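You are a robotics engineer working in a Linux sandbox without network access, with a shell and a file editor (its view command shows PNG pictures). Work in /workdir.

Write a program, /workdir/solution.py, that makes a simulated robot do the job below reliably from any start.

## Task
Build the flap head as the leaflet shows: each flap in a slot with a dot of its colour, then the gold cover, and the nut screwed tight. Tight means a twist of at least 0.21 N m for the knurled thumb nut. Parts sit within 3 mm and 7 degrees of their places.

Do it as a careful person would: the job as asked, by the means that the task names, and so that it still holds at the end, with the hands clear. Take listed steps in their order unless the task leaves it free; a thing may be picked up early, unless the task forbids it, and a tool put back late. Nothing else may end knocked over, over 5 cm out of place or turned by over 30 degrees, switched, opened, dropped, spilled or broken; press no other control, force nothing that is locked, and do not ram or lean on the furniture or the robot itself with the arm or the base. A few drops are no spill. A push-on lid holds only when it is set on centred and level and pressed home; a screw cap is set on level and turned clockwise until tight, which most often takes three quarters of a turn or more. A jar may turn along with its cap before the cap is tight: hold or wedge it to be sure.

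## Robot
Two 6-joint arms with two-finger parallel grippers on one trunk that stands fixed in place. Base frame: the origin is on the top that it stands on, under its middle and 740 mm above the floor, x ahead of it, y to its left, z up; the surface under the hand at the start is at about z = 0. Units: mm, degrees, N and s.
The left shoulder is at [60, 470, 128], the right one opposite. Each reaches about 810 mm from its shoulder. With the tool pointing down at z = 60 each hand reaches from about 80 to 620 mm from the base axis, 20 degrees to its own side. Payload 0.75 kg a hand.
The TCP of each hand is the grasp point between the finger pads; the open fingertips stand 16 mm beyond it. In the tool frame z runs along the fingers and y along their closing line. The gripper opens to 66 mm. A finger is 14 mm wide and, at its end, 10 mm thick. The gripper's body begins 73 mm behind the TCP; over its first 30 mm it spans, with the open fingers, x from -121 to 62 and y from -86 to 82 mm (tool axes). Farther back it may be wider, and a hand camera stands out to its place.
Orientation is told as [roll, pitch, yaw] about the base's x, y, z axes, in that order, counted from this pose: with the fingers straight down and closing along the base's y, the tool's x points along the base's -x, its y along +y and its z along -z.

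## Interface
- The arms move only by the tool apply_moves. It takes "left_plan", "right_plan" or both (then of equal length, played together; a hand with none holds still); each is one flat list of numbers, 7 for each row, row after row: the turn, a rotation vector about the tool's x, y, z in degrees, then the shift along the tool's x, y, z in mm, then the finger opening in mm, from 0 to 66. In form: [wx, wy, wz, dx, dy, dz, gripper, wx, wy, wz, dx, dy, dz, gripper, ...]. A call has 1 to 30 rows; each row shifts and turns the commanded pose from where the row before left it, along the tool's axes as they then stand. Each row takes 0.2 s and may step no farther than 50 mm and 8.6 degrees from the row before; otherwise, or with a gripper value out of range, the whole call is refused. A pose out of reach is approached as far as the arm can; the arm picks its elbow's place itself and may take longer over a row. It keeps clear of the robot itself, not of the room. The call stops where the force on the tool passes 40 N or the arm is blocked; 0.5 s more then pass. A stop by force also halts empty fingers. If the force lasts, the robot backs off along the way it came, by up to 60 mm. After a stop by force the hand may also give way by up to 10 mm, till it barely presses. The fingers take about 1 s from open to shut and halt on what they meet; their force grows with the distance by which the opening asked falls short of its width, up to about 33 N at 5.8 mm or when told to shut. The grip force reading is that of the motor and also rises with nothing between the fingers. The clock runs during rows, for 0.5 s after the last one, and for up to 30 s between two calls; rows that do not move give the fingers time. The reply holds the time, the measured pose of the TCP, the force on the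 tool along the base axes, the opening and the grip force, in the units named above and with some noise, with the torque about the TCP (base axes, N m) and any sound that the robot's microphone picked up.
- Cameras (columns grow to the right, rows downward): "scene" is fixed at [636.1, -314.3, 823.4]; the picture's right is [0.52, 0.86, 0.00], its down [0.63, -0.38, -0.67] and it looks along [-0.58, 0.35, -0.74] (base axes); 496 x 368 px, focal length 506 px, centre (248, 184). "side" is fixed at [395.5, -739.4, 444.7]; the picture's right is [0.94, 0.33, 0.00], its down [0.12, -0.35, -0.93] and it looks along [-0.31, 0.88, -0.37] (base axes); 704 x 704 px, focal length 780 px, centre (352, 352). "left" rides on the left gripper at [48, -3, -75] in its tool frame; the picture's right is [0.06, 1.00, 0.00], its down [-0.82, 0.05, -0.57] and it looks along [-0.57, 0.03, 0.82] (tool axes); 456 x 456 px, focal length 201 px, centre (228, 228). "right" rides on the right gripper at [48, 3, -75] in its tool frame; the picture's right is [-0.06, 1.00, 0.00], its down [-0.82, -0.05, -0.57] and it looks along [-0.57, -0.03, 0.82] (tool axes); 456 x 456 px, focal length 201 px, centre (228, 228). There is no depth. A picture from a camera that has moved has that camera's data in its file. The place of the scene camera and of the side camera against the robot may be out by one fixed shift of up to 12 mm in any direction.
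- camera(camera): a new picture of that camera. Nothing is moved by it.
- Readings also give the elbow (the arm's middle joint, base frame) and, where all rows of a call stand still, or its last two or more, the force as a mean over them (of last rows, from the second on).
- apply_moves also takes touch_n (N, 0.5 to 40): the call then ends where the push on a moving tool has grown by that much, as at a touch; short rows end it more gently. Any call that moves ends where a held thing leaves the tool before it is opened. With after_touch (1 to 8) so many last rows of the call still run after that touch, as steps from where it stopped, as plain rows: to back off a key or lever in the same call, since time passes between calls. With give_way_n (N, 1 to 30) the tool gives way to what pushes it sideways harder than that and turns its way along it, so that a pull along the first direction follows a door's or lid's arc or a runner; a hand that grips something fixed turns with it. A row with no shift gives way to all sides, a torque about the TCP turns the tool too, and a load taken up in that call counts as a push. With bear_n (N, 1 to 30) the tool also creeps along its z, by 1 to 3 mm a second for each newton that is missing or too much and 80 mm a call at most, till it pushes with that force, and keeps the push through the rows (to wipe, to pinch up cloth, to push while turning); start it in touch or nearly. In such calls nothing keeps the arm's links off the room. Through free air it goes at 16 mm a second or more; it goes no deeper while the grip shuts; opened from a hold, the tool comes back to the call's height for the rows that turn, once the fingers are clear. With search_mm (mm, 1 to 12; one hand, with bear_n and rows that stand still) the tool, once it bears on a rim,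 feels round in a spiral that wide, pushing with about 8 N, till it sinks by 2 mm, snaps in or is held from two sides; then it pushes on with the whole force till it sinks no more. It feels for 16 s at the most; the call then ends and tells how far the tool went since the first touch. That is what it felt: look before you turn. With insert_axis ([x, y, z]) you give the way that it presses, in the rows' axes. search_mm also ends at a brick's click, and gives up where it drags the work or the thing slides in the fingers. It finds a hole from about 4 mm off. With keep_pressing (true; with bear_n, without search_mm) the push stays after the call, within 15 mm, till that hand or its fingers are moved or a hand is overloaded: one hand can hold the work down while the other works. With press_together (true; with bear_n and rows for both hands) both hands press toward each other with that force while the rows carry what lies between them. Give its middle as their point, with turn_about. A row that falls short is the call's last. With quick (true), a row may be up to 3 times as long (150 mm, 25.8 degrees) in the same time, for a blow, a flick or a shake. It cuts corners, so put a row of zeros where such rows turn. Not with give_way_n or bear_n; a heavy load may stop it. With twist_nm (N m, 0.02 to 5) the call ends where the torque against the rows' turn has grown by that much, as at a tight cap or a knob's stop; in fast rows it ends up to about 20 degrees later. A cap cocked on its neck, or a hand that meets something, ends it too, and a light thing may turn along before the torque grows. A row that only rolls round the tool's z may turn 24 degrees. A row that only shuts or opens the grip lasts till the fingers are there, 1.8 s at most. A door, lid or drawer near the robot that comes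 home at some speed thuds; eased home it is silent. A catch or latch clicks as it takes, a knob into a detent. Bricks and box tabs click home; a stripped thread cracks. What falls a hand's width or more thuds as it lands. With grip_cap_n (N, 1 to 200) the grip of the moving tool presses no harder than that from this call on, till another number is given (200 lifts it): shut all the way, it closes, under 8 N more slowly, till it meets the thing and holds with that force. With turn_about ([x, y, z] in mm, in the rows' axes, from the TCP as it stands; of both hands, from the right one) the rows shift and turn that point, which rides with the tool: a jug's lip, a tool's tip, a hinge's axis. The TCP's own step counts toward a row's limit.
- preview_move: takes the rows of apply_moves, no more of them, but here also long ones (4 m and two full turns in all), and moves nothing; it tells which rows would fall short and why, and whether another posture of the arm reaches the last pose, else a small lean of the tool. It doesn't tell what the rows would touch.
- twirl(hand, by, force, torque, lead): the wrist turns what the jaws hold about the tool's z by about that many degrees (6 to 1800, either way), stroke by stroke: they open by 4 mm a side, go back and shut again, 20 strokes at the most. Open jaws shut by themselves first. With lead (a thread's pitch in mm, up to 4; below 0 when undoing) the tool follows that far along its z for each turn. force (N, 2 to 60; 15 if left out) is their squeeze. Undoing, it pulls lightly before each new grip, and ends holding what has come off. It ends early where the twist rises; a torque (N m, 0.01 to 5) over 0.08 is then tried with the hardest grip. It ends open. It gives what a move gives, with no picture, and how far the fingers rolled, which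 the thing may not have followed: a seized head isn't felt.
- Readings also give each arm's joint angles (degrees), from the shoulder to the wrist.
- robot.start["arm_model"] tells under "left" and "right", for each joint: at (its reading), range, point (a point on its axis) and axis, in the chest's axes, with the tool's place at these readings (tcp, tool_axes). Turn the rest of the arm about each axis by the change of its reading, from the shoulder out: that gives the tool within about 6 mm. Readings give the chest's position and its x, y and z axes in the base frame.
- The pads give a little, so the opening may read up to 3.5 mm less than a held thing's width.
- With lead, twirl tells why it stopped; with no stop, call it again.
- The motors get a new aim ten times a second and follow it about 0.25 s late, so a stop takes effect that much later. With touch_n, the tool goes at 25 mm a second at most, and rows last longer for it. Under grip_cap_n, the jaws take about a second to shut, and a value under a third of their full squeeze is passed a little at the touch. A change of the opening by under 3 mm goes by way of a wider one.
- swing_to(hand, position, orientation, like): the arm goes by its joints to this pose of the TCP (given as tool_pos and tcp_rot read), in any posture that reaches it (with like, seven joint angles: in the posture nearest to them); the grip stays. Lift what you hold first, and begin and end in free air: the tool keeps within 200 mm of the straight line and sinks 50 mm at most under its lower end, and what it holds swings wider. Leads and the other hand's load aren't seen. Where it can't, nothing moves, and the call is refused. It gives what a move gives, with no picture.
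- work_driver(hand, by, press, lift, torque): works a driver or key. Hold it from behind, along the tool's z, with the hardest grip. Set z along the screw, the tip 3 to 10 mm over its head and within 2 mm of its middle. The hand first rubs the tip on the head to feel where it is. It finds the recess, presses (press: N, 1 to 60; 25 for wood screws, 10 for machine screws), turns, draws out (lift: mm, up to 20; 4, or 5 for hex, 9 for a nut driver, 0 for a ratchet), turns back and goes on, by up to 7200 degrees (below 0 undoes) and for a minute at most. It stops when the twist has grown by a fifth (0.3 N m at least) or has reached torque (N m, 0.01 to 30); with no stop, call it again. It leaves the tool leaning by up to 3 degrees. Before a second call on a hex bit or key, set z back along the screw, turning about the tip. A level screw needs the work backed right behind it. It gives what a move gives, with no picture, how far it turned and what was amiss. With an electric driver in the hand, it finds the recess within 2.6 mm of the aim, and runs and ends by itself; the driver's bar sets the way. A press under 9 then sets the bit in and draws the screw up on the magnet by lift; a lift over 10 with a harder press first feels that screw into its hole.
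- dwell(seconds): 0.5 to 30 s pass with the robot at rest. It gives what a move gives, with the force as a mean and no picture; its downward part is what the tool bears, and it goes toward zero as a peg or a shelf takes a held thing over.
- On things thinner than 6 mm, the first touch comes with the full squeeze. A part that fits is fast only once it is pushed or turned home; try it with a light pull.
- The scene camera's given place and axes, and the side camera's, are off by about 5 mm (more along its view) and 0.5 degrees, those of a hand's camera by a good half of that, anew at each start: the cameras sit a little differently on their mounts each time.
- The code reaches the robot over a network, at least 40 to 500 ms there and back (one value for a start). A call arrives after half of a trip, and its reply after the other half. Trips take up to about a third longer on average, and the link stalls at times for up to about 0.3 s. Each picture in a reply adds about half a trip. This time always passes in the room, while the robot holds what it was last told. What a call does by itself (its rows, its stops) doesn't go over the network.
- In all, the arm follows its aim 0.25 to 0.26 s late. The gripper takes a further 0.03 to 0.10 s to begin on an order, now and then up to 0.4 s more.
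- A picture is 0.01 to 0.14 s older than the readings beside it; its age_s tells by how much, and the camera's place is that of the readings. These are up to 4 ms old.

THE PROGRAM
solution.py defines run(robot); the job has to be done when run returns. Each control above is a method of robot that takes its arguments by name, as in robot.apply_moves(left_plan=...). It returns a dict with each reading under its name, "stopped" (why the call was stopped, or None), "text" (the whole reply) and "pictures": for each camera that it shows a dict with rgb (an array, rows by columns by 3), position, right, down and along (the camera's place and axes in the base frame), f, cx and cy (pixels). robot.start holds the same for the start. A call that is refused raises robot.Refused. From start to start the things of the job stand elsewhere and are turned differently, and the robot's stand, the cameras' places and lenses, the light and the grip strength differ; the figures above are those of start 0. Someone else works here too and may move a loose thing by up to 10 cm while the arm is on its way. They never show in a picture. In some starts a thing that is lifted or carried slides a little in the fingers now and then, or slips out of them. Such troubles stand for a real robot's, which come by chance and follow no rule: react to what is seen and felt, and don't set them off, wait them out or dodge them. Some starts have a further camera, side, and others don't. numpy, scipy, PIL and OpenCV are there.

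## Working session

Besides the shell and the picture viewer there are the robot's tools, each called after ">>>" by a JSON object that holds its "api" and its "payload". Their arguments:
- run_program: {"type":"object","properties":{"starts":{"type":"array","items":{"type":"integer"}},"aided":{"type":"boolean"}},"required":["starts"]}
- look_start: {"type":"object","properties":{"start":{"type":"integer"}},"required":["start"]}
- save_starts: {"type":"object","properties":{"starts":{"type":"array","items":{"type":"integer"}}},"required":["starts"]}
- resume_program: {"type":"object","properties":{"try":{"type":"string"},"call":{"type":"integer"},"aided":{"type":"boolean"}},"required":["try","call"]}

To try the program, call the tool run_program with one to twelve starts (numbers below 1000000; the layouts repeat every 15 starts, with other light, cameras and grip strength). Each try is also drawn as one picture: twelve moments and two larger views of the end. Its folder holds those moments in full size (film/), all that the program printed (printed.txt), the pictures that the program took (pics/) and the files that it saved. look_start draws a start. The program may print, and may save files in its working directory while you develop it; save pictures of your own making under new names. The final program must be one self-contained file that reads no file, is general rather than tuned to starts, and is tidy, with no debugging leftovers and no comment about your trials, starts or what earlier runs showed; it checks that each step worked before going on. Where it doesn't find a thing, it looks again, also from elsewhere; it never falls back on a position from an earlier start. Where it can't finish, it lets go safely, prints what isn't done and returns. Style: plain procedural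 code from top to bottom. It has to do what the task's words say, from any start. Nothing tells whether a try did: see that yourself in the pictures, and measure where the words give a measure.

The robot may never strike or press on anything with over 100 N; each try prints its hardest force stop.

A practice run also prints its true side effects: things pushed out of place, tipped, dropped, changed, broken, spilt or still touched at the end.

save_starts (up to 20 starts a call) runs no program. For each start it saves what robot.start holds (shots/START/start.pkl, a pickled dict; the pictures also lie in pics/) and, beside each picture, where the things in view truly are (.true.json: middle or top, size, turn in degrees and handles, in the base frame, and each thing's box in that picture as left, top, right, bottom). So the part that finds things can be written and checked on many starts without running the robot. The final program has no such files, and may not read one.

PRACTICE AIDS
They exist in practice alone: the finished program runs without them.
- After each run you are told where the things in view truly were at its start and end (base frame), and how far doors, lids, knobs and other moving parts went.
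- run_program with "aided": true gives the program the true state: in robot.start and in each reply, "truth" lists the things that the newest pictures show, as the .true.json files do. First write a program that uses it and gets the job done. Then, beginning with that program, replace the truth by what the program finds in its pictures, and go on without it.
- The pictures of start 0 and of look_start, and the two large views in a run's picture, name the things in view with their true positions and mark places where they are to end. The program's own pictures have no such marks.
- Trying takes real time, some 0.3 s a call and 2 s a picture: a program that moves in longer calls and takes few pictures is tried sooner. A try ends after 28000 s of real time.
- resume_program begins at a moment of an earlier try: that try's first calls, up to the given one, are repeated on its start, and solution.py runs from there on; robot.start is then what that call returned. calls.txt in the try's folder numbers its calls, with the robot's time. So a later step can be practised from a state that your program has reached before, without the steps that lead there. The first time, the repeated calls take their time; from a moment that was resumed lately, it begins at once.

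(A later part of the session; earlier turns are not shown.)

View /workdir/tmp/sides.png

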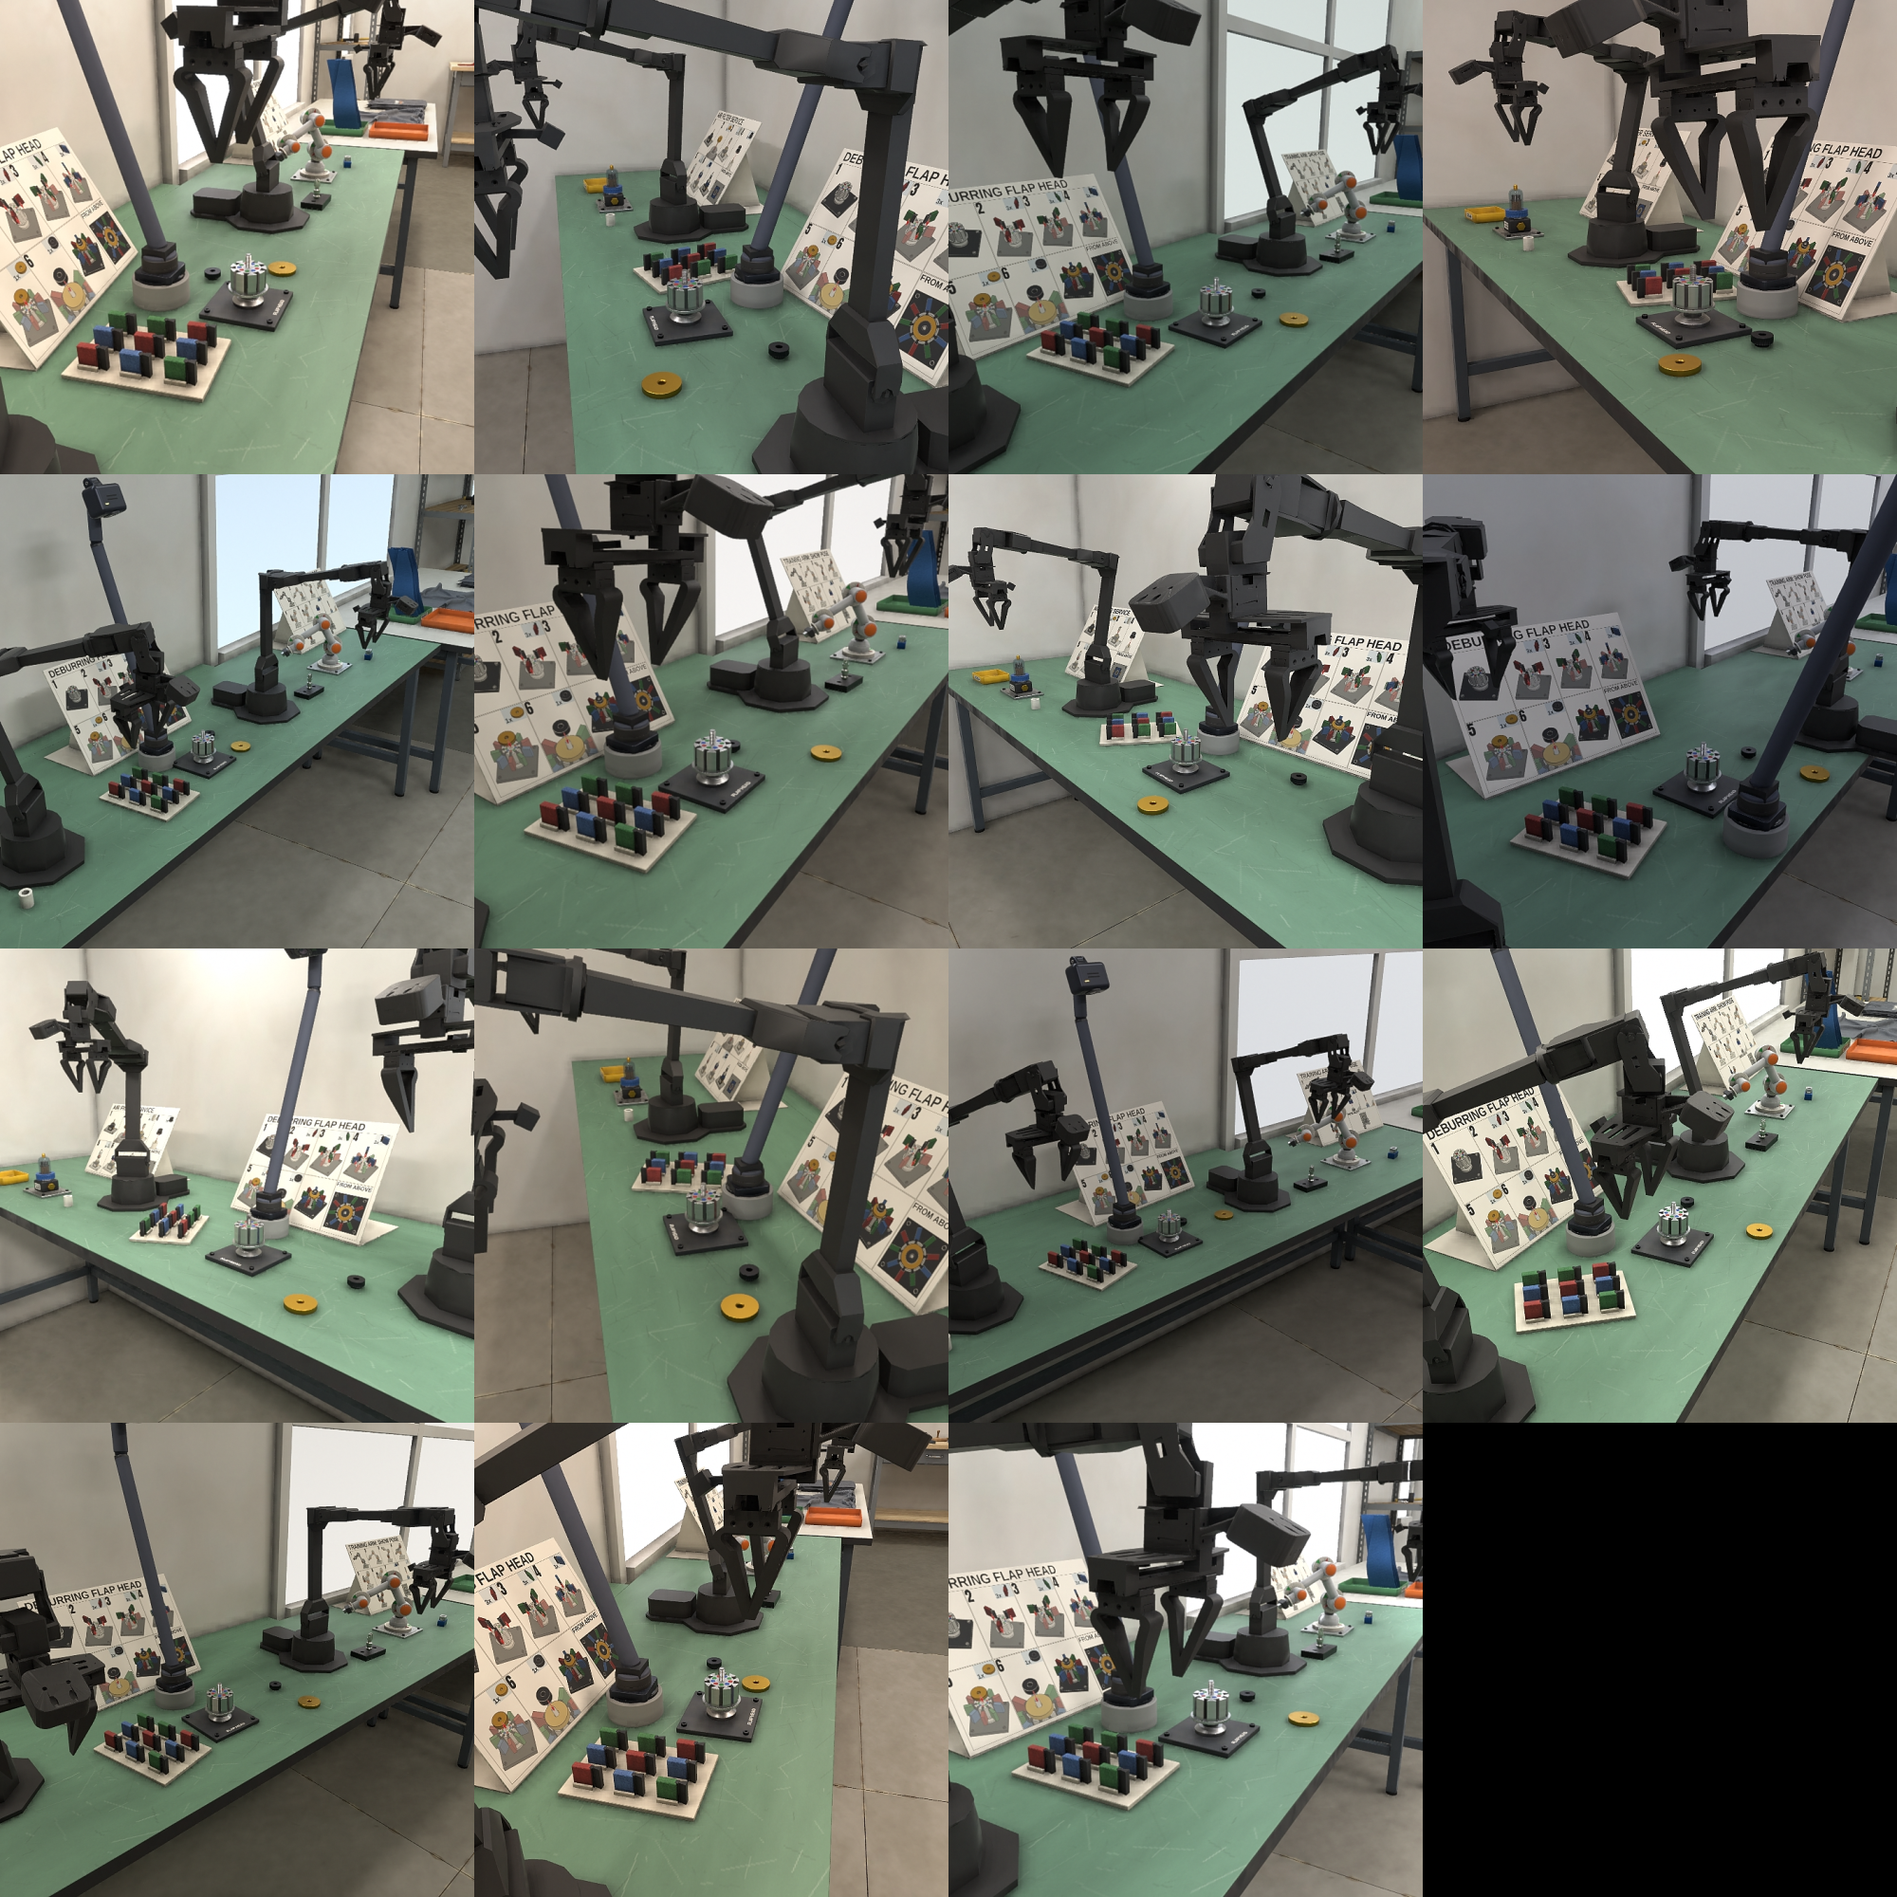

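View /workdir/tmp/z.png

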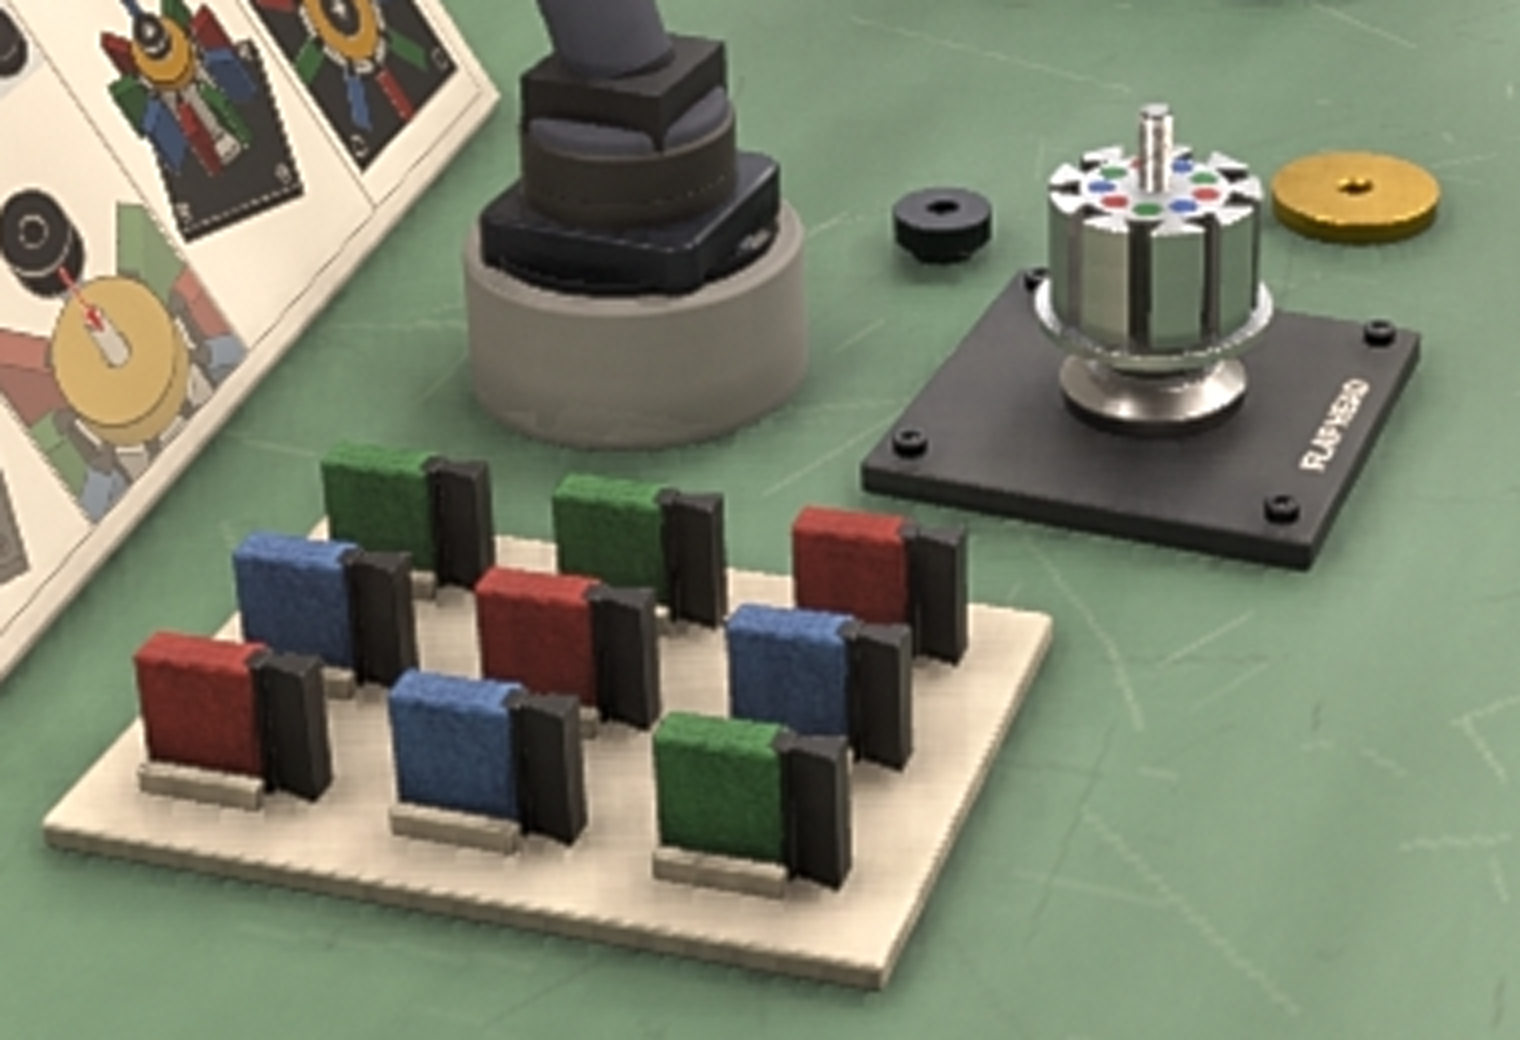

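```bash
cd /workdir && cat > tmp/m3.py <<'E'
import pickle,json,numpy as np,cv2
s=pickle.load(open(f'shots/7/start.pkl','rb'))
im=s['pictures']['side']['rgb'][190:490,0:370]
im=np.clip(im.astype(float)*1.7,0,255).astype(np.uint8)
cv2.imwrite('tmp/z.png',cv2.resize(im,None,fx=3.5,fy=3.5,interpolation=cv2.INTER_CUBIC)[:,:,::-1])
E
python3 tmp/m3.py
```

```text
(no output)
```

View /workdir/tmp/z.png

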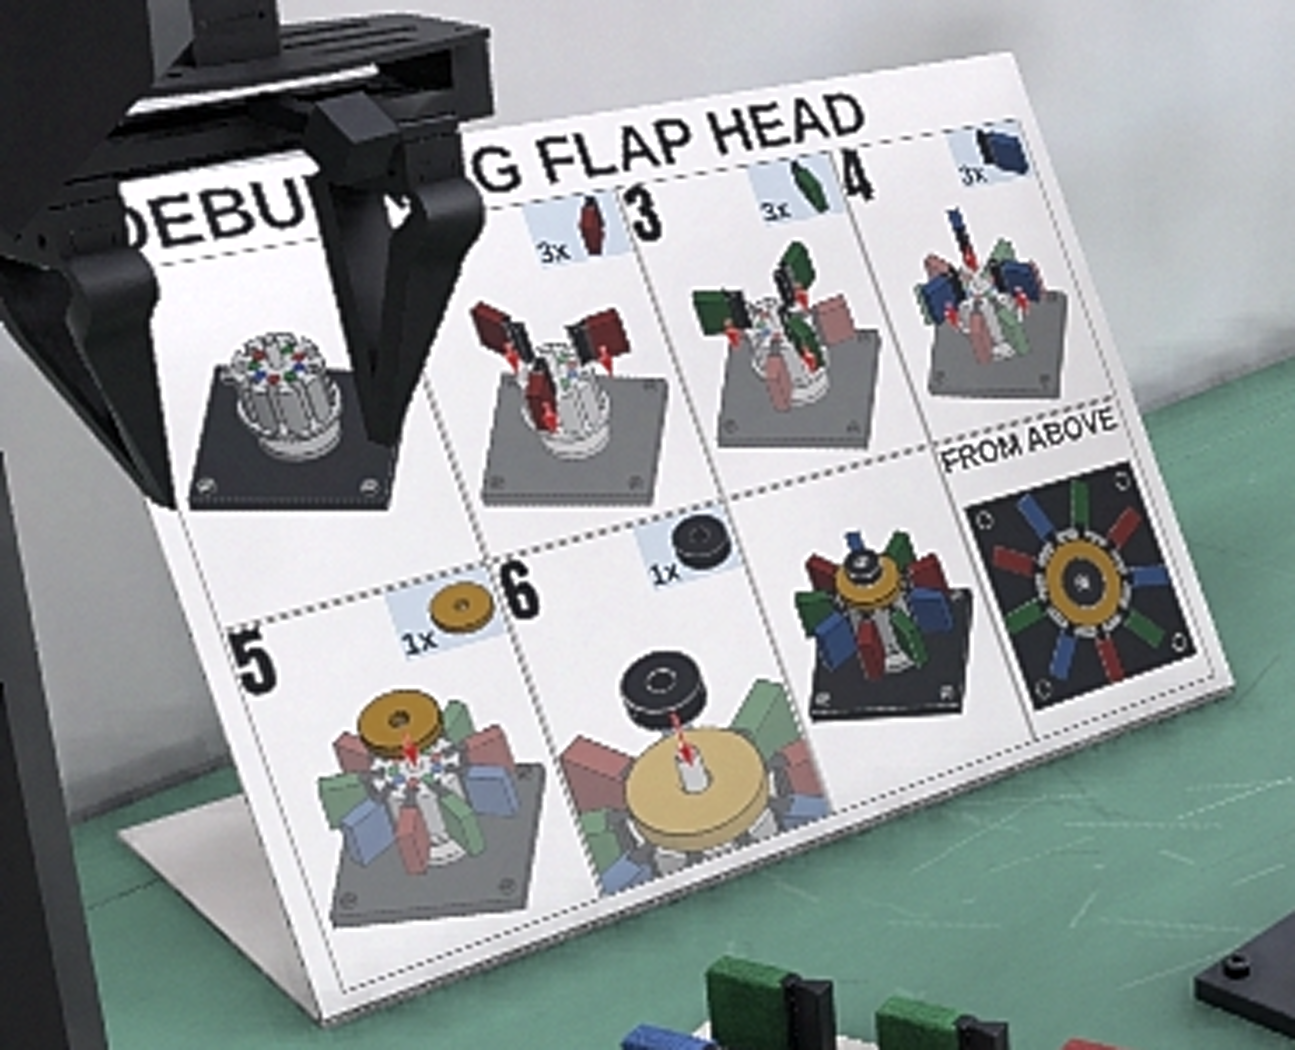

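>>> {"api": "look_start", "payload": {"start": 7}}

```text
clock: 0.0
left_tool_pos: [340.6, 242.8, 253.2]
left_tcp_rot: [0.7, 0.9, -0.1]
left_ft_force: [1.4, 0.2, -0.4]
left_ft_torque: [0.02, -0.04, -0.03]
left_finger_gap: 66.2
left_grasp_force: 0.0
left_joint angles: [39.0, 1.3, 0.0, 83.6, 0.0, 96.2, 38.8]
left_elbow: [112.2, 430.7, 428.5]
right_tool_pos: [395.5, -469.1, 246.1]
right_tcp_rot: [-0.1, 1.1, 0.4]
right_ft_force: [0.2, -0.2, -0.3]
right_ft_torque: [-0.02, 0.0, 0.02]
right_finger_gap: 66.0
right_grasp_force: 0.1
right_joint angles: [0.2, -3.8, 0.0, 91.0, -0.1, 93.9, -0.3]
right_elbow: [102.8, -469.7, 432.5]
chest position: [0.1, 0.1, 127.9]
chest axes: [[1.0, 0.0, 0.0], [0.0, 1.0, 0.0], [0.0, 0.0, 1.0]]
pictures: runs/002_start7/pics/000_scene.png, runs/002_start7/pics/000_right.png, runs/002_start7/pics/000_left.png, runs/002_start7/pics/000_side.png
```

View /workdir/runs/002_start7/pics/000_left.png

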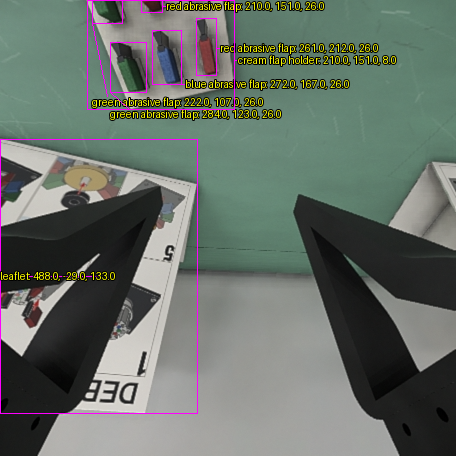

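```bash
cd /workdir && ls -R runs | head -30; cat shots/7/pics/000_left.true.json | head -c 1500
```

```text
runs:
002_start7

runs/002_start7:
pics

runs/002_start7/pics:
000_left.json
000_left.png
000_right.json
000_right.png
000_scene.json
000_scene.png
000_side.json
000_side.png
{"time_s": 0.0, "things": [{"name": "red abrasive flap", "centre": [210.0, 151.0, 26.0], "size": [43.0, 12.0, 35.0], "yaw": 15.0, "tilt": 0, "foot_top_z": [8.0, 43.0], "box": [141, 0, 162, 12]}, {"name": "green abrasive flap", "centre": [137.0, 179.0, 26.0], "size": [43.0, 12.0, 35.0], "yaw": 15.0, "tilt": 0, "foot_top_z": [8.0, 43.0]}, {"name": "blue abrasive flap", "centre": [272.0, 167.0, 26.0], "size": [43.0, 12.0, 35.0], "yaw": 15.0, "tilt": 0, "foot_top_z": [8.0, 43.0], "box": [152, 30, 181, 84]}, {"name": "red abrasive flap", "centre": [160.0, 90.0, 26.0], "size": [43.0, 12.0, 35.0], "yaw": 15.0, "tilt": 0, "foot_top_z": [8.0, 43.0]}, {"name": "green abrasive flap", "centre": [222.0, 107.0, 26.0], "size": [43.0, 12.0, 35.0], "yaw": 15.0, "tilt": 0, "foot_top_z": [8.0, 43.0], "box": [92, 0, 122, 23]}, {"name": "blue abrasive flap", "centre": [199.0, 196.0, 26.0], "size": [43.0, 12.0, 35.0], "yaw": 15.0, "tilt": 0, "foot_top_z": [8.0, 43.0]}, {"name": "red abrasive flap", "centre": [261.0, 212.0, 26.0], "size": [43.0, 12.0, 35.0], "yaw": 15.0, "tilt": 0, "foot_top_z": [8.0, 43.0], "box": [196, 18, 216, 75]}, {"name": "green abrasive flap", "centre": [284.0, 123.0, 26.0], "size": [43.0, 12.0, 35.0], "yaw": 15.0, "tilt": 0, "foot_top_z": [8.0, 43.0], "box": [110, 42, 146, 92]}, {"name": "blue abrasive flap", "centre": [149.0, 135.0, 26.0], "size": [43.0, 12.0, 35.0], "yaw": 15.0, "tilt": 0, "foot_top_z": [8.0, 43.0]}, {"name": "gold cover disc", "centre": [3.0, -255.0, 5.0
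```

```bash
cd /workdir && cat > tmp/u.py <<'E'
import pickle,json,numpy as np,cv2
from scipy.spatial.transform import Rotation as Rot
np.set_printoptions(precision=2,suppress=True,linewidth=170)
def load(i): return pickle.load(open(f'/workdir/shots/{i}/start.pkl','rb'))
def Rc(p): return np.stack([p['right'],p['down'],p['along']],1)
def ray(p,u,v):
    d=Rc(p)@np.array([(u-p['cx'])/p['f'],(v-p['cy'])/p['f'],1]);return d/np.linalg.norm(d)
def onz(p,u,v,z):
    d=ray(p,u,v);return p['position']+d*(z-p['position'][2])/d[2]
def proj(p,X):
    c=(np.atleast_2d(X)-p['position'])@Rc(p);return c[:,:2]/c[:,2:]*p['f']+[p['cx'],p['cy']]
def tri(obs):
    A=np.zeros((3,3));b=np.zeros(3)
    for p,u,v in obs:
        d=ray(p,u,v);M=np.eye(3)-np.outer(d,d);A+=M;b+=M@p['position']
    return np.linalg.solve(A,b)
def ortho(p,z,x0=-150,x1=450,y0=-400,y1=400,s=1.0):
    xs=np.arange(x1,x0,-s);ys=np.arange(y1,y0,-s)
    X,Y=np.meshgrid(xs,ys,indexing='ij')
    uv=proj(p,np.stack([X.ravel(),Y.ravel(),np.full(X.size,z)],1)).reshape(*X.shape,2).astype(np.float32)
    return cv2.remap(p['rgb'],uv[...,0]-.5,uv[...,1]-.5,cv2.INTER_LINEAR)
def save(n,im,k=1):
    if k!=1: im=cv2.resize(im,None,fx=k,fy=k,interpolation=cv2.INTER_CUBIC if k>1 else cv2.INTER_AREA)
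    cv2.imwrite(n,im[:,:,::-1])
def grid(ims,n):
    ims=list(ims)
    while len(ims)%n: ims.append(ims[0]*0)
    return np.vstack([np.hstack(ims[r:r+n]) for r in range(0,len(ims),n)])
E
cd tmp && python3 -c "
from u import *
s=load(0);P=s['pictures']
print('hub top',tri([(P['side'],369,397),(P['scene'],267,222)]))
print('stud top',tri([(P['side'],369,377),(P['scene'],267,211)]))
for uv in [(296,466),(407,487),(435,433)]: print(onz(P['side'],*uv,8))
print('pole',tri([(P['side'],232,358),(P['scene'],217,165)]))
ims=[]
for i in range(15):
    P=load(i)['pictures']
    o=ortho(P['side'],72,0,300,-150,150,1.25)
    for k in range(0,300,50):
        cv2.line(o,(0,int(k/1.25)),(4,int(k/1.25)),(255,255,0));cv2.line(o,(int(k/1.25),0),(int(k/1.25),4),(255,255,0))
    cv2.drawMarker(o,(120,120),(255,255,0),cv2.MARKER_CROSS,12)
    ims.append(o)
save('z.png',grid(ims,5))
"
```

```text
hub top [150.67  19.98  72.62]
stud top [147.7   22.33  97.34]
[ 85.61 -44.83   8.  ]
[213.72 -46.48   8.  ]
[212.43  83.18   8.  ]
pole [ -5.12  -2.11 105.29]
```

View /workdir/tmp/z.png

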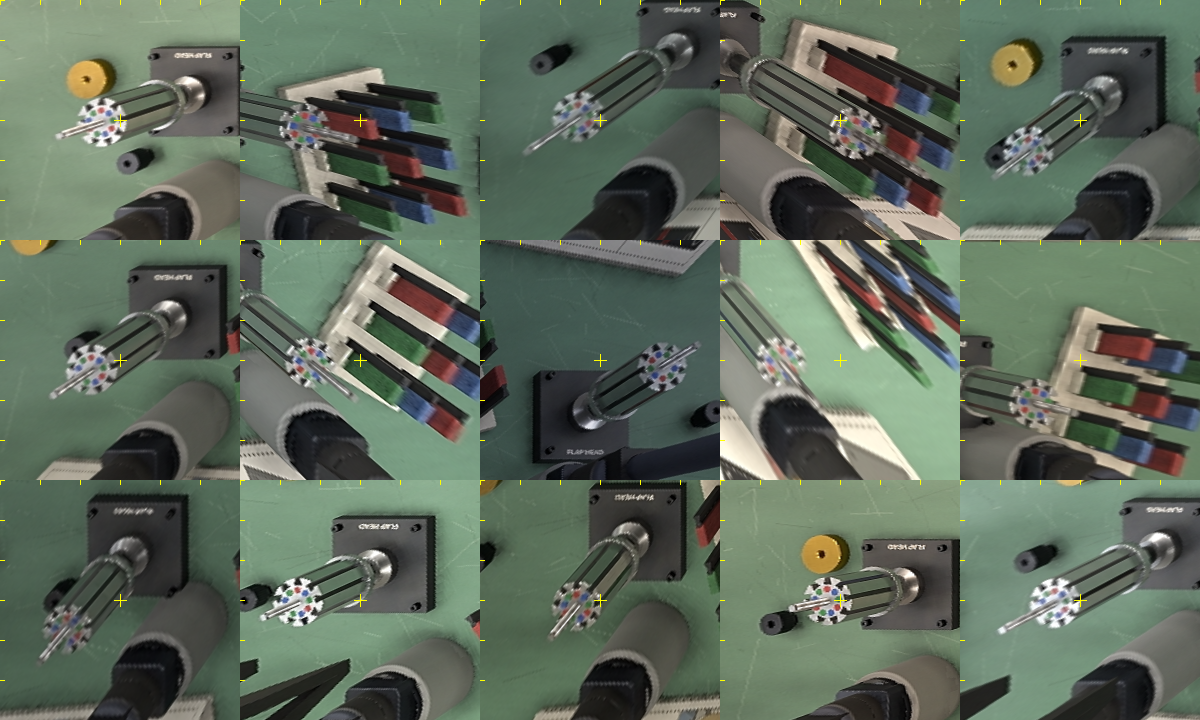

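```bash
cd /workdir && cat > tmp/xlib.py <<'E'
import pickle, numpy as np, cv2
from scipy.spatial.transform import Rotation as Rot
np.set_printoptions(precision=2,suppress=True,linewidth=170)
D0=np.diag([-1.,1,-1])
def R_of(rpy): return Rot.from_euler('xyz',rpy,degrees=True).as_matrix()@D0
def pose(r,h): return np.array(r[h+'_tool_pos'],float),R_of(r[h+'_tcp_rot'])
def rv(R): return Rot.from_matrix(R).as_rotvec(degrees=True)
def Rv(w): return Rot.from_rotvec(w,degrees=True).as_matrix()
LOG=[]
def log(tag,r,**k):
    LOG.append((tag,r,k)); return r
def rows_to(p0,R0,p1,R1,g,step=25,astep=7):
    w=rv(R0.T@R1); n=int(max(1,np.ceil(np.linalg.norm(p1-p0)/step),np.ceil(np.linalg.norm(w)/astep)))
    out=[];R=R0
    for i in range(n):
        out.append([*(w/n),*(R.T@(p1-p0)/n),g]); R=R@Rv(w/n)
    return out
def show(tag,r,h,cmd=None):
    p,R=pose(r,h)
    s=f"{tag} t={r['clock']} p={p} rpy={r[h+'_tcp_rot']} q={r[h+'_joint angles']} F={r[h+'_ft_force']} T={r[h+'_ft_torque']} gap={r[h+'_finger_gap']} gf={r[h+'_grasp_force']} st={r['stopped']} pics={list(r.get('pictures',{}))}"
    if cmd is not None: s+=f" err={p-cmd[0]} {rv(R@cmd[1].T)}"
    print(s)
E
cat tmp/xlib.py > solution.py; cat >> solution.py <<'E'
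def run(robot):
    h='right'
    r=robot.start; cmd=list(pose(r,h))
    def go(p,rpy,g=66,tag='go',**k):
        p=np.array(p,float);R=R_of(rpy)
        rows=rows_to(cmd[0],cmd[1],p,R,g)
        for i in range(0,len(rows),30):
            r=robot.apply_moves(**{h+'_plan':[float(x) for row in rows[i:i+30] for x in row]},**k)
        cmd[:]=p,R
        show(tag,r,h,cmd); log(tag,r,cmd=(p,R)); return r
    def cam(c):
        r=robot.camera(camera=c); log('cam',r); return r
    r=go([200,-150,250],[0,0,90]); print(r['text'])
    for i in range(3): go([200,-150,250],[0,0,90],tag='still')
    r=cam('right'); print(r['text'],list(r))
    print(robot.preview_move(right_plan=[0,0,0,-400,0,0,66])['text'])
    print(robot.preview_move(right_plan=[0,0,100,0,0,0,66,0,0,100,0,0,0,66]))
    go([160,20,200],[0,0,90]);cam('right')
    go([150,60,130],[0,0,90]);cam('right');cam('side')
    go([150,70,100],[0,0,90]);cam('right')
    for d in [1,2,3,4,5,6,5,4,3,2,1,0]: go([150+d,70,100],[0,0,90],tag='x')
    for d in [1,2,3,4,5,6,5,4,3,2,1,0]: go([150,70-d,100],[0,0,90],tag='y')
    for d in [1,2,3,4,5,6,5,4,3,2,1,0]: go([150,70,100+d],[0,0,90],tag='z')
    go([150,70,130],[0,0,90])
    go([190,50,130],[0,0,40]);cam('right')
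    go([200,20,110],[0,0,0]);cam('right')
    go([200,20,110],[0,0,0],g=10);go([200,20,110],[0,0,0],g=10);cam('right')
    go([200,20,110],[0,0,0],g=0);go([200,20,110],[0,0,0],g=0);cam('right')
    go([190,-20,140],[0,0,-40]);cam('right')
    go([190,-130,160],[0,0,60]);
    go([100,-190,160],[0,0,120]);cam('right')
    go([70,-176,160],[0,0,185]);cam('right');cam('side');cam('scene')
    go([122,-172,100],[0,0,185]);cam('right')
    go([122,-172,70],[0,0,185]);cam('right')
    go([122,-172,200],[0,0,185])
    pickle.dump(LOG,open('log.pkl','wb'))
E
```

```text
(no output)
```

>>> {"api": "run_program", "payload": {"starts": [0], "aided": true}}

```text
start 0: the program ran to its end; ended at 64 s after 75 calls; force stops 0; side effects: none; picture: runs/003_start0/film.png
truly, at the start (base frame, mm): red abrasive flap middle [70.0, -176.0, 26.0], turned -175.0 degrees; green abrasive flap middle [137.0, -217.0, 26.0], turned -175.0 degrees; blue abrasive flap middle [6.0, -181.0, 26.0], turned -175.0 degrees; red abrasive flap middle [130.0, -125.0, 26.0], turned -175.0 degrees; green abrasive flap middle [66.0, -130.0, 26.0], turned -175.0 degrees; blue abrasive flap middle [73.0, -222.0, 26.0], turned -175.0 degrees; red abrasive flap middle [10.0, -227.0, 26.0], turned -175.0 degrees; green abrasive flap middle [2.0, -135.0, 26.0], turned -175.0 degrees; blue abrasive flap middle [134.0, -171.0, 26.0], turned -175.0 degrees; gold cover disc middle [174.0, 181.0, 5.0], turned 63.0 degrees; knurled thumb nut middle [56.0, 106.0, 8.0], turned 79.0 degrees; sample clevis pin middle [155.0, 630.0, 38.0], turned 110.0 degrees; black pin block middle [155.0, 630.0, 9.0], turned 86.0 degrees; cream flap holder middle [70.0, -176.0, 8.0], turned 95.0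 degrees
truly, at the end (base frame, mm): red abrasive flap middle [70.0, -176.0, 26.0], turned -175.0 degrees; green abrasive flap middle [137.0, -217.0, 26.0], turned -175.0 degrees; blue abrasive flap middle [6.0, -181.0, 26.0], turned -175.0 degrees; red abrasive flap middle [130.0, -125.0, 26.0], turned -175.0 degrees; green abrasive flap middle [66.0, -130.0, 26.0], turned -175.0 degrees; blue abrasive flap middle [73.0, -222.0, 26.0], turned -175.0 degrees; red abrasive flap middle [10.0, -227.0, 26.0], turned -175.0 degrees; green abrasive flap middle [2.0, -135.0, 26.0], turned -175.0 degrees; blue abrasive flap middle [134.0, -171.0, 26.0], turned -175.0 degrees; gold cover disc middle [174.0, 181.0, 5.0], turned 63.0 degrees; knurled thumb nut middle [56.0, 106.0, 8.0], turned 79.0 degrees; cream flap holder middle [70.0, -176.0, 8.0], turned 95.0 degrees; leaflet middle [-196.0, -62.0, 133.0], turned 100.0 degrees; sample clevis pin middle [155.0, 630.0, 38.0], turned 110.0 degrees; black pin block middle [155.0, 630.0, 9.0], turned 86.0 degrees
7] F=[3.4, 15.7, -0.2] T=[-0.09, 0.05, 0.08] gap=66.1 gf=0.0 st=None pics=[] err=[ -1.    0.7 -12.5] [-1.9  -0.11  0.8 ]
go t=45.9 p=[198.9  20.3  98. ] rpy=[-1.6, 0.0, 0.6] q=[74.4, 34.3, 0.0, 64.2, -0.4, 83.0, 73.7] F=[3.4, 13.0, 0.7] T=[0.08, 0.03, 0.09] gap=10.4 gf=0.2 st=None pics=[] err=[ -1.1   0.3 -12. ] [-1.6  -0.01  0.6 ]
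go t=46.7 p=[199.   20.4  98.1] rpy=[-1.6, 0.0, 0.6] q=[74.3, 34.3, 0.0, 64.2, -0.4, 83.0, 73.7] F=[3.4, 13.6, -0.6] T=[0.07, 0.02, 0.08] gap=10.4 gf=0.1 st=None pics=[] err=[ -1.    0.4 -11.9] [-1.6  -0.01  0.6 ]
go t=47.8 p=[199.   20.2  98.3] rpy=[-1.6, 0.0, 0.6] q=[74.3, 34.3, 0.0, 64.2, -0.4, 83.0, 73.7] F=[2.1, 8.0, -1.2] T=[0.08, -0.05, 0.05] gap=0.0 gf=25.3 st=None pics=[] err=[ -1.    0.2 -11.7] [-1.6  -0.01  0.6 ]
go t=48.6 p=[199.1  20.2  98.4] rpy=[-1.6, 0.0, 0.6] q=[74.3, 34.3, 0.0, 64.3, -0.4, 83.0, 73.8] F=[2.3, 8.0, -1.4] T=[0.13, -0.01, 0.04] gap=0.0 gf=25.5 st=None pics=[] err=[ -0.9   0.2 -11.6] [-1.6  -0.01  0.6 ]
go t=50.5 p=[189.4 -18.  130.8] rpy=[-0.9, -0.9, -39.4] q=[74.2, 24.4, 0.0, 74.5, -0.4, 82.3, 113.6] F=[2.6, 12.0, 0.4] T=[0.0, -0.01, 0.09] gap=65.8 gf=0.1 st=None pics=[] err=[-0.6  2.  -9.2] [-1.27 -0.12  0.59]
go t=54.1 p=[ 189.4 -128.1  155.6] rpy=[-0.5, 0.7, 59.5] q=[69.5, 3.2, 0.0, 100.0, -0.4, 77.6, 10.0] F=[1.9, 8.3, 0.8] T=[-0.06, 0.03, -0.15] gap=65.8 gf=0.0 st=None pics=[] err=[-0.6  1.9 -4.4] [-0.86 -0.08 -0.5 ]
go t=56.5 p=[ 103.6 -189.2  157.5] rpy=[-0.1, 0.7, 119.3] q=[81.5, -12.0, 0.0, 116.8, -0.6, 75.7, -37.7] F=[1.2, 7.8, 1.3] T=[-0.1, -0.04, -0.08] gap=65.8 gf=0.1 st=None pics=[] err=[ 3.6  0.8 -2.5] [-0.56 -0.43 -0.7 ]
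go t=59.2 p=[  73.  -180.6  157.8] rpy=[0.5, 0.4, -175.6] q=[87.8, -11.0, 0.0, 115.8, -0.5, 75.7, -96.5] F=[0.8, -7.5, -2.9] T=[-0.01, 0.04, -0.08] gap=65.8 gf=0.1 st=None pics=[] err=[ 3.  -4.6 -2.2] [-0.47 -0.44 -0.6 ]
go t=61.0 p=[ 122.  -171.3  102.8] rpy=[-0.2, 0.6, -174.9] q=[78.6, -5.0, 0.0, 120.6, -0.6, 64.0, -106.3] F=[-0.7, 0.6, 3.7] T=[-0.1, 0.02, -0.12] gap=65.8 gf=0.0 st=None pics=[] err=[0.  0.7 2.8] [ 0.25 -0.58  0.1 ]
go t=62.1 p=[ 122.5 -171.1   73.3] rpy=[-0.3, 0.6, -174.8] q=[78.5, -2.2, 0.0, 123.7, -0.6, 57.9, -106.5] F=[-0.7, 1.2, 3.1] T=[-0.07, 0.01, -0.09] gap=65.8 gf=0.0 st=None pics=[] err=[0.5 0.9 3.3] [ 0.35 -0.57  0.2 ]
go t=64.0 p=[ 122.7 -174.1  193.1] rpy=[1.2, 0.2, -175.0] q=[78.4, -9.5, 0.0, 107.4, -0.6, 83.3, -106.5] F=[0.3, 0.3, -4.4] T=[0.09, -0.06, -0.08] gap=65.8 gf=0.0 st=None pics=[] err=[ 0.7 -2.1 -6.9] [-1.18 -0.3  -0.  ]
```

```bash
cd /workdir && ls runs/003_start0 runs/003_start0/pics | head -50; head -c 5500 runs/003_start0/printed.txt
```

```text
runs/003_start0:
calls.txt
film
film.png
log.pkl
pics
printed.txt
solution.py

runs/003_start0/pics:
000_left.json
000_left.png
000_right.json
000_right.png
000_scene.json
000_scene.png
000_side.json
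000_side.png
006_right.json
006_right.png
010_right.json
010_right.png
012_right.json
012_right.png
013_side.json
013_side.png
016_right.json
016_right.png
060_right.json
060_right.png
063_right.json
063_right.png
066_right.json
066_right.png
069_right.json
069_right.png
072_right.json
072_right.png
076_right.json
076_right.png
078_right.json
078_right.png
079_side.json
079_side.png
080_scene.json
080_scene.png
082_right.json
082_right.png
084_right.json
084_right.png
go t=3.2 p=[ 200.3 -153.4  249. ] rpy=[-0.1, 0.7, 89.2] q=[66.3, -2.0, 0.0, 88.4, -0.3, 94.2, -22.9] F=[-2.5, -7.4, -4.3] T=[-0.06, 0.09, -0.08] gap=66.1 gf=0.0 st=None pics=[] err=[ 0.3 -3.4 -1. ] [-0.7 -0.1 -0.8]
clock: 3.2
left_tool_pos: [299.8, 470.4, 324.3]
left_tcp_rot: [0.2, 1.0, 0.3]
left_ft_force: [-1.9, 0.3, -3.3]
left_ft_torque: [-0.05, -0.13, -0.06]
left_finger_gap: 65.9
left_grasp_force: 0.0
left_joint angles: [0.0, -19.0, 0.0, 91.0, -0.2, 109.1, 0.2]
left_elbow: [19.0, 469.9, 431.4]
right_tool_pos: [200.3, -153.4, 249.0]
right_tcp_rot: [-0.1, 0.7, 89.2]
right_ft_force: [-2.5, -7.4, -4.3]
right_ft_torque: [-0.06, 0.09, -0.08]
right_finger_gap: 66.1
right_grasp_force: 0.0
right_joint angles: [66.3, -2.0, 0.0, 88.4, -0.3, 94.2, -22.9]
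right_elbow: [80.0, -425.4, 431.6]
right joints allow a turn about the tool's z of: [190.0, -150.0]
chest position: [0.1, -0.1, 127.9]
chest axes: [[1.0, 0.0, 0.0], [0.0, 1.0, 0.0], [0.0, 0.0, 1.0]]
still t=4.0 p=[ 200.6 -152.6  248.9] rpy=[-0.1, 0.6, 89.2] q=[66.3, -1.9, 0.0, 88.4, -0.4, 94.0, -23.0] F=[-2.7, -6.3, -3.2] T=[-0.08, 0.08, -0.11] gap=66.1 gf=0.0 st=None pics=[] err=[ 0.6 -2.6 -1.1] [-0.6 -0.1 -0.8]
still t=4.8 p=[ 200.6 -152.5  249. ] rpy=[-0.2, 0.5, 89.2] q=[66.3, -1.9, 0.0, 88.4, -0.4, 94.0, -23.0] F=[-2.0, -5.5, -2.9] T=[-0.09, 0.09, -0.11] gap=66.1 gf=0.1 st=None pics=[] err=[ 0.6 -2.5 -1. ] [-0.5 -0.2 -0.8]
still t=5.6 p=[ 200.6 -152.4  249.1] rpy=[-0.2, 0.5, 89.3] q=[66.3, -1.9, 0.0, 88.3, -0.4, 94.0, -23.0] F=[-2.3, -5.8, -2.2] T=[-0.06, 0.11, -0.08] gap=66.1 gf=0.0 st=None pics=[] err=[ 0.6 -2.4 -0.9] [-0.5 -0.2 -0.7]
taken ['stopped', 'text', 'taken', 'truth', 'pictures']
right hand would fall short: row 1 (row 1: the arm is stretched; short by 228.0 mm and 0.0 degrees; no clear posture reaches the last pose from here)
{'stopped': None, 'text': 'every row is in reach', 'every row is in reach': '', 'truth': [{'name': 'red abrasive flap', 'centre': [70.0, -176.0, 26.0], 'size': [43.0, 12.0, 35.0], 'yaw': -175.0, 'tilt': 0, 'foot_top_z': [8.0, 43.0]}, {'name': 'green abrasive flap', 'centre': [137.0, -217.0, 26.0], 'size': [43.0, 12.0, 35.0], 'yaw': -175.0, 'tilt': 0, 'foot_top_z': [8.0, 43.0]}, {'name': 'blue abrasive flap', 'centre': [6.0, -181.0, 26.0], 'size': [43.0, 12.0, 35.0], 'yaw': -175.0, 'tilt': 0, 'foot_top_z': [8.0, 43.0]}, {'name': 'red abrasive flap', 'centre': [130.0, -125.0, 26.0], 'size': [43.0, 12.0, 35.0], 'yaw': -175.0, 'tilt': 0, 'foot_top_z': [8.0, 43.0]}, {'name': 'green abrasive flap', 'centre': [66.0, -130.0, 26.0], 'size':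 [43.0, 12.0, 35.0], 'yaw': -175.0, 'tilt': 0, 'foot_top_z': [8.0, 43.0]}, {'name': 'blue abrasive flap', 'centre': [73.0, -222.0, 26.0], 'size': [43.0, 12.0, 35.0], 'yaw': -175.0, 'tilt': 0, 'foot_top_z': [8.0, 43.0]}, {'name': 'red abrasive flap', 'centre': [10.0, -227.0, 26.0], 'size': [43.0, 12.0, 35.0], 'yaw': -175.0, 'tilt': 0, 'foot_top_z': [8.0, 43.0]}, {'name': 'green abrasive flap', 'centre': [2.0, -135.0, 26.0], 'size': [43.0, 12.0, 35.0], 'yaw': -175.0, 'tilt': 0, 'foot_top_z': [8.0, 43.0]}, {'name': 'blue abrasive flap', 'centre': [134.0, -171.0, 26.0], 'size': [43.0, 12.0, 35.0], 'yaw': -175.0, 'tilt': 0, 'foot_top_z': [8.0, 43.0]}, {'name': 'gold cover disc', 'centre': [174.0, 181.0, 5.0], 'size': [56.0, 53.0, 9.0], 'yaw': 63.0, 'tilt': 0, 'foot_top_z': [0.0, 9.0]}, {'name': 'knurled thumb nut', 'centre': [56.0, 106.0, 8.0], 'size': [32.0, 30.0, 16.0], 'yaw': 79.0, 'tilt': 0, 'foot_top_z': [0.0, 16.0]}, {'name': 'cream flap holder', 'centre': [70.0, -176.0, 8.0], 'size': [144.0, 204.0, 15.0], 'yaw': 95.0, 'tilt': 0, 'foot_top_z': [0.0, 15.0]}, {'name': 'sample clevis pin', 'centre': [155.0, 630.0, 38.0], 'size': [18.0, 18.0, 68.0], 'yaw': 110.0, 'tilt': 0, 'foot_top_z': [4.0, 72.0]}, {'name': 'black pin block', 'centre': [155.0, 630.0, 9.0], 'size': [100.0, 60.0, 18.0], 'yaw': 86.0, 'tilt': 0, 'foot_top_z': [0.0, 18.0]}, {'name': 'leaflet', 'centre': [-196.0, -62.0, 133.0], 'size': [420.0, 193.0, 265.0], 'yaw': 100.0, 'tilt': 0, 'foot_top_z': [0.0, 265.0]}], 'pictures': {}}
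go t=8.0 p=[162.2  16.7 196.4] rpy=[-0.3, 0.8, 89.9] q=[78.4, 30.2, 0.0, 52.4, -0.5, 98.2, -11.6] F=[-2.8, -13.8, -5.7] T=[0.11, 0.03, 0.13] gap=66.1 gf=0.1 st=None pics=[] err=[ 2.2 -3.3 -3.6] [-0.8 -0.3 -0.1]
go t=9.5 p=[152.7  56.3 126.1] rpy=[-0.4, 1.1, 89.8] q=[80.2, 39.9, 0.0, 49.0, -0.5, 92.2, -9.7] F=[-2.5, -15.1, -2.6] T=[-0.1, 0.08, 0.13] gap=66.1 gf=0.1 st=None pics=[] err=[ 2.7 -3.7 -3.9] [-1.1 -0.4 -0.2]
go t=10.7 p=[154.   67.7  98.9] rpy=[-0.5, 0.6, 89.7] q=[80.3, 42.9, 0.0, 48.8, -0.6, 88.9, -9.5] F=[0.2, -6.0, 0.6] T=[-0.09, 0.05, 0.11] gap=66.1 gf=0.1 st=None pics=[] err=[ 4.  -2.3 -1.1] [-0.6 -0.5 -0.3]
x t=11.6 p=[153.6  68.2  98.1] rpy=[-0.5, 0.6, 89.8] q=[80.3, 43.0, 0.0, 48.8, -0.6, 88.8, -9.5] F=[0.0, -7.7, -0.2] T=[-0.03, 0.02, 0.07] gap=66.1 gf=0.1 st=None pics=[] err=[ 2.6 -1.8 -1.9] [-0.6 -0.5 -0.2]
x t=12.4 p=[153.8  67.8  96.8] rpy=[-0.4, 0.7, 89.8] q=[80.3, 43.1, 0.0, 48.7, -0.6, 88.8, -9.5] F=[-2.5, -13.7, -1.9] T=[0.09, 0.04, -0.01] gap=66.1 gf=0.0 st=None pics=[] err=[ 1.8 -2.2 -3.2] [-0.7 -0.4 -0.2]
x t=13.2 p=[153.8  67.9  96.8] rpy=[-0.4, 0.7, 89.8] q=[80.3, 43.1, 0.0, 48.7, -0.6, 88.8, -9.5] F=[-2.6, -9.4, -0.1] T=[0.13, 0.05, 0.03] gap=66.1 gf=0.1 st=None pics=[] err=[ 0.8 -2.1 -3.2] [-0.7 -0.4 -0.2]
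x t=14.0 p=[153.8  67.6  96.6] rpy=[-0.4, 0.8, 89.8] q=[80.3, 43.2, 0.0, 48.7, -0.6, 88.9, -9.5] F=[-3.3, -15.6, -2.6] T=[0.11, 0.01, -0.05] gap=66.1 gf=0.0 st=None pics=[
```

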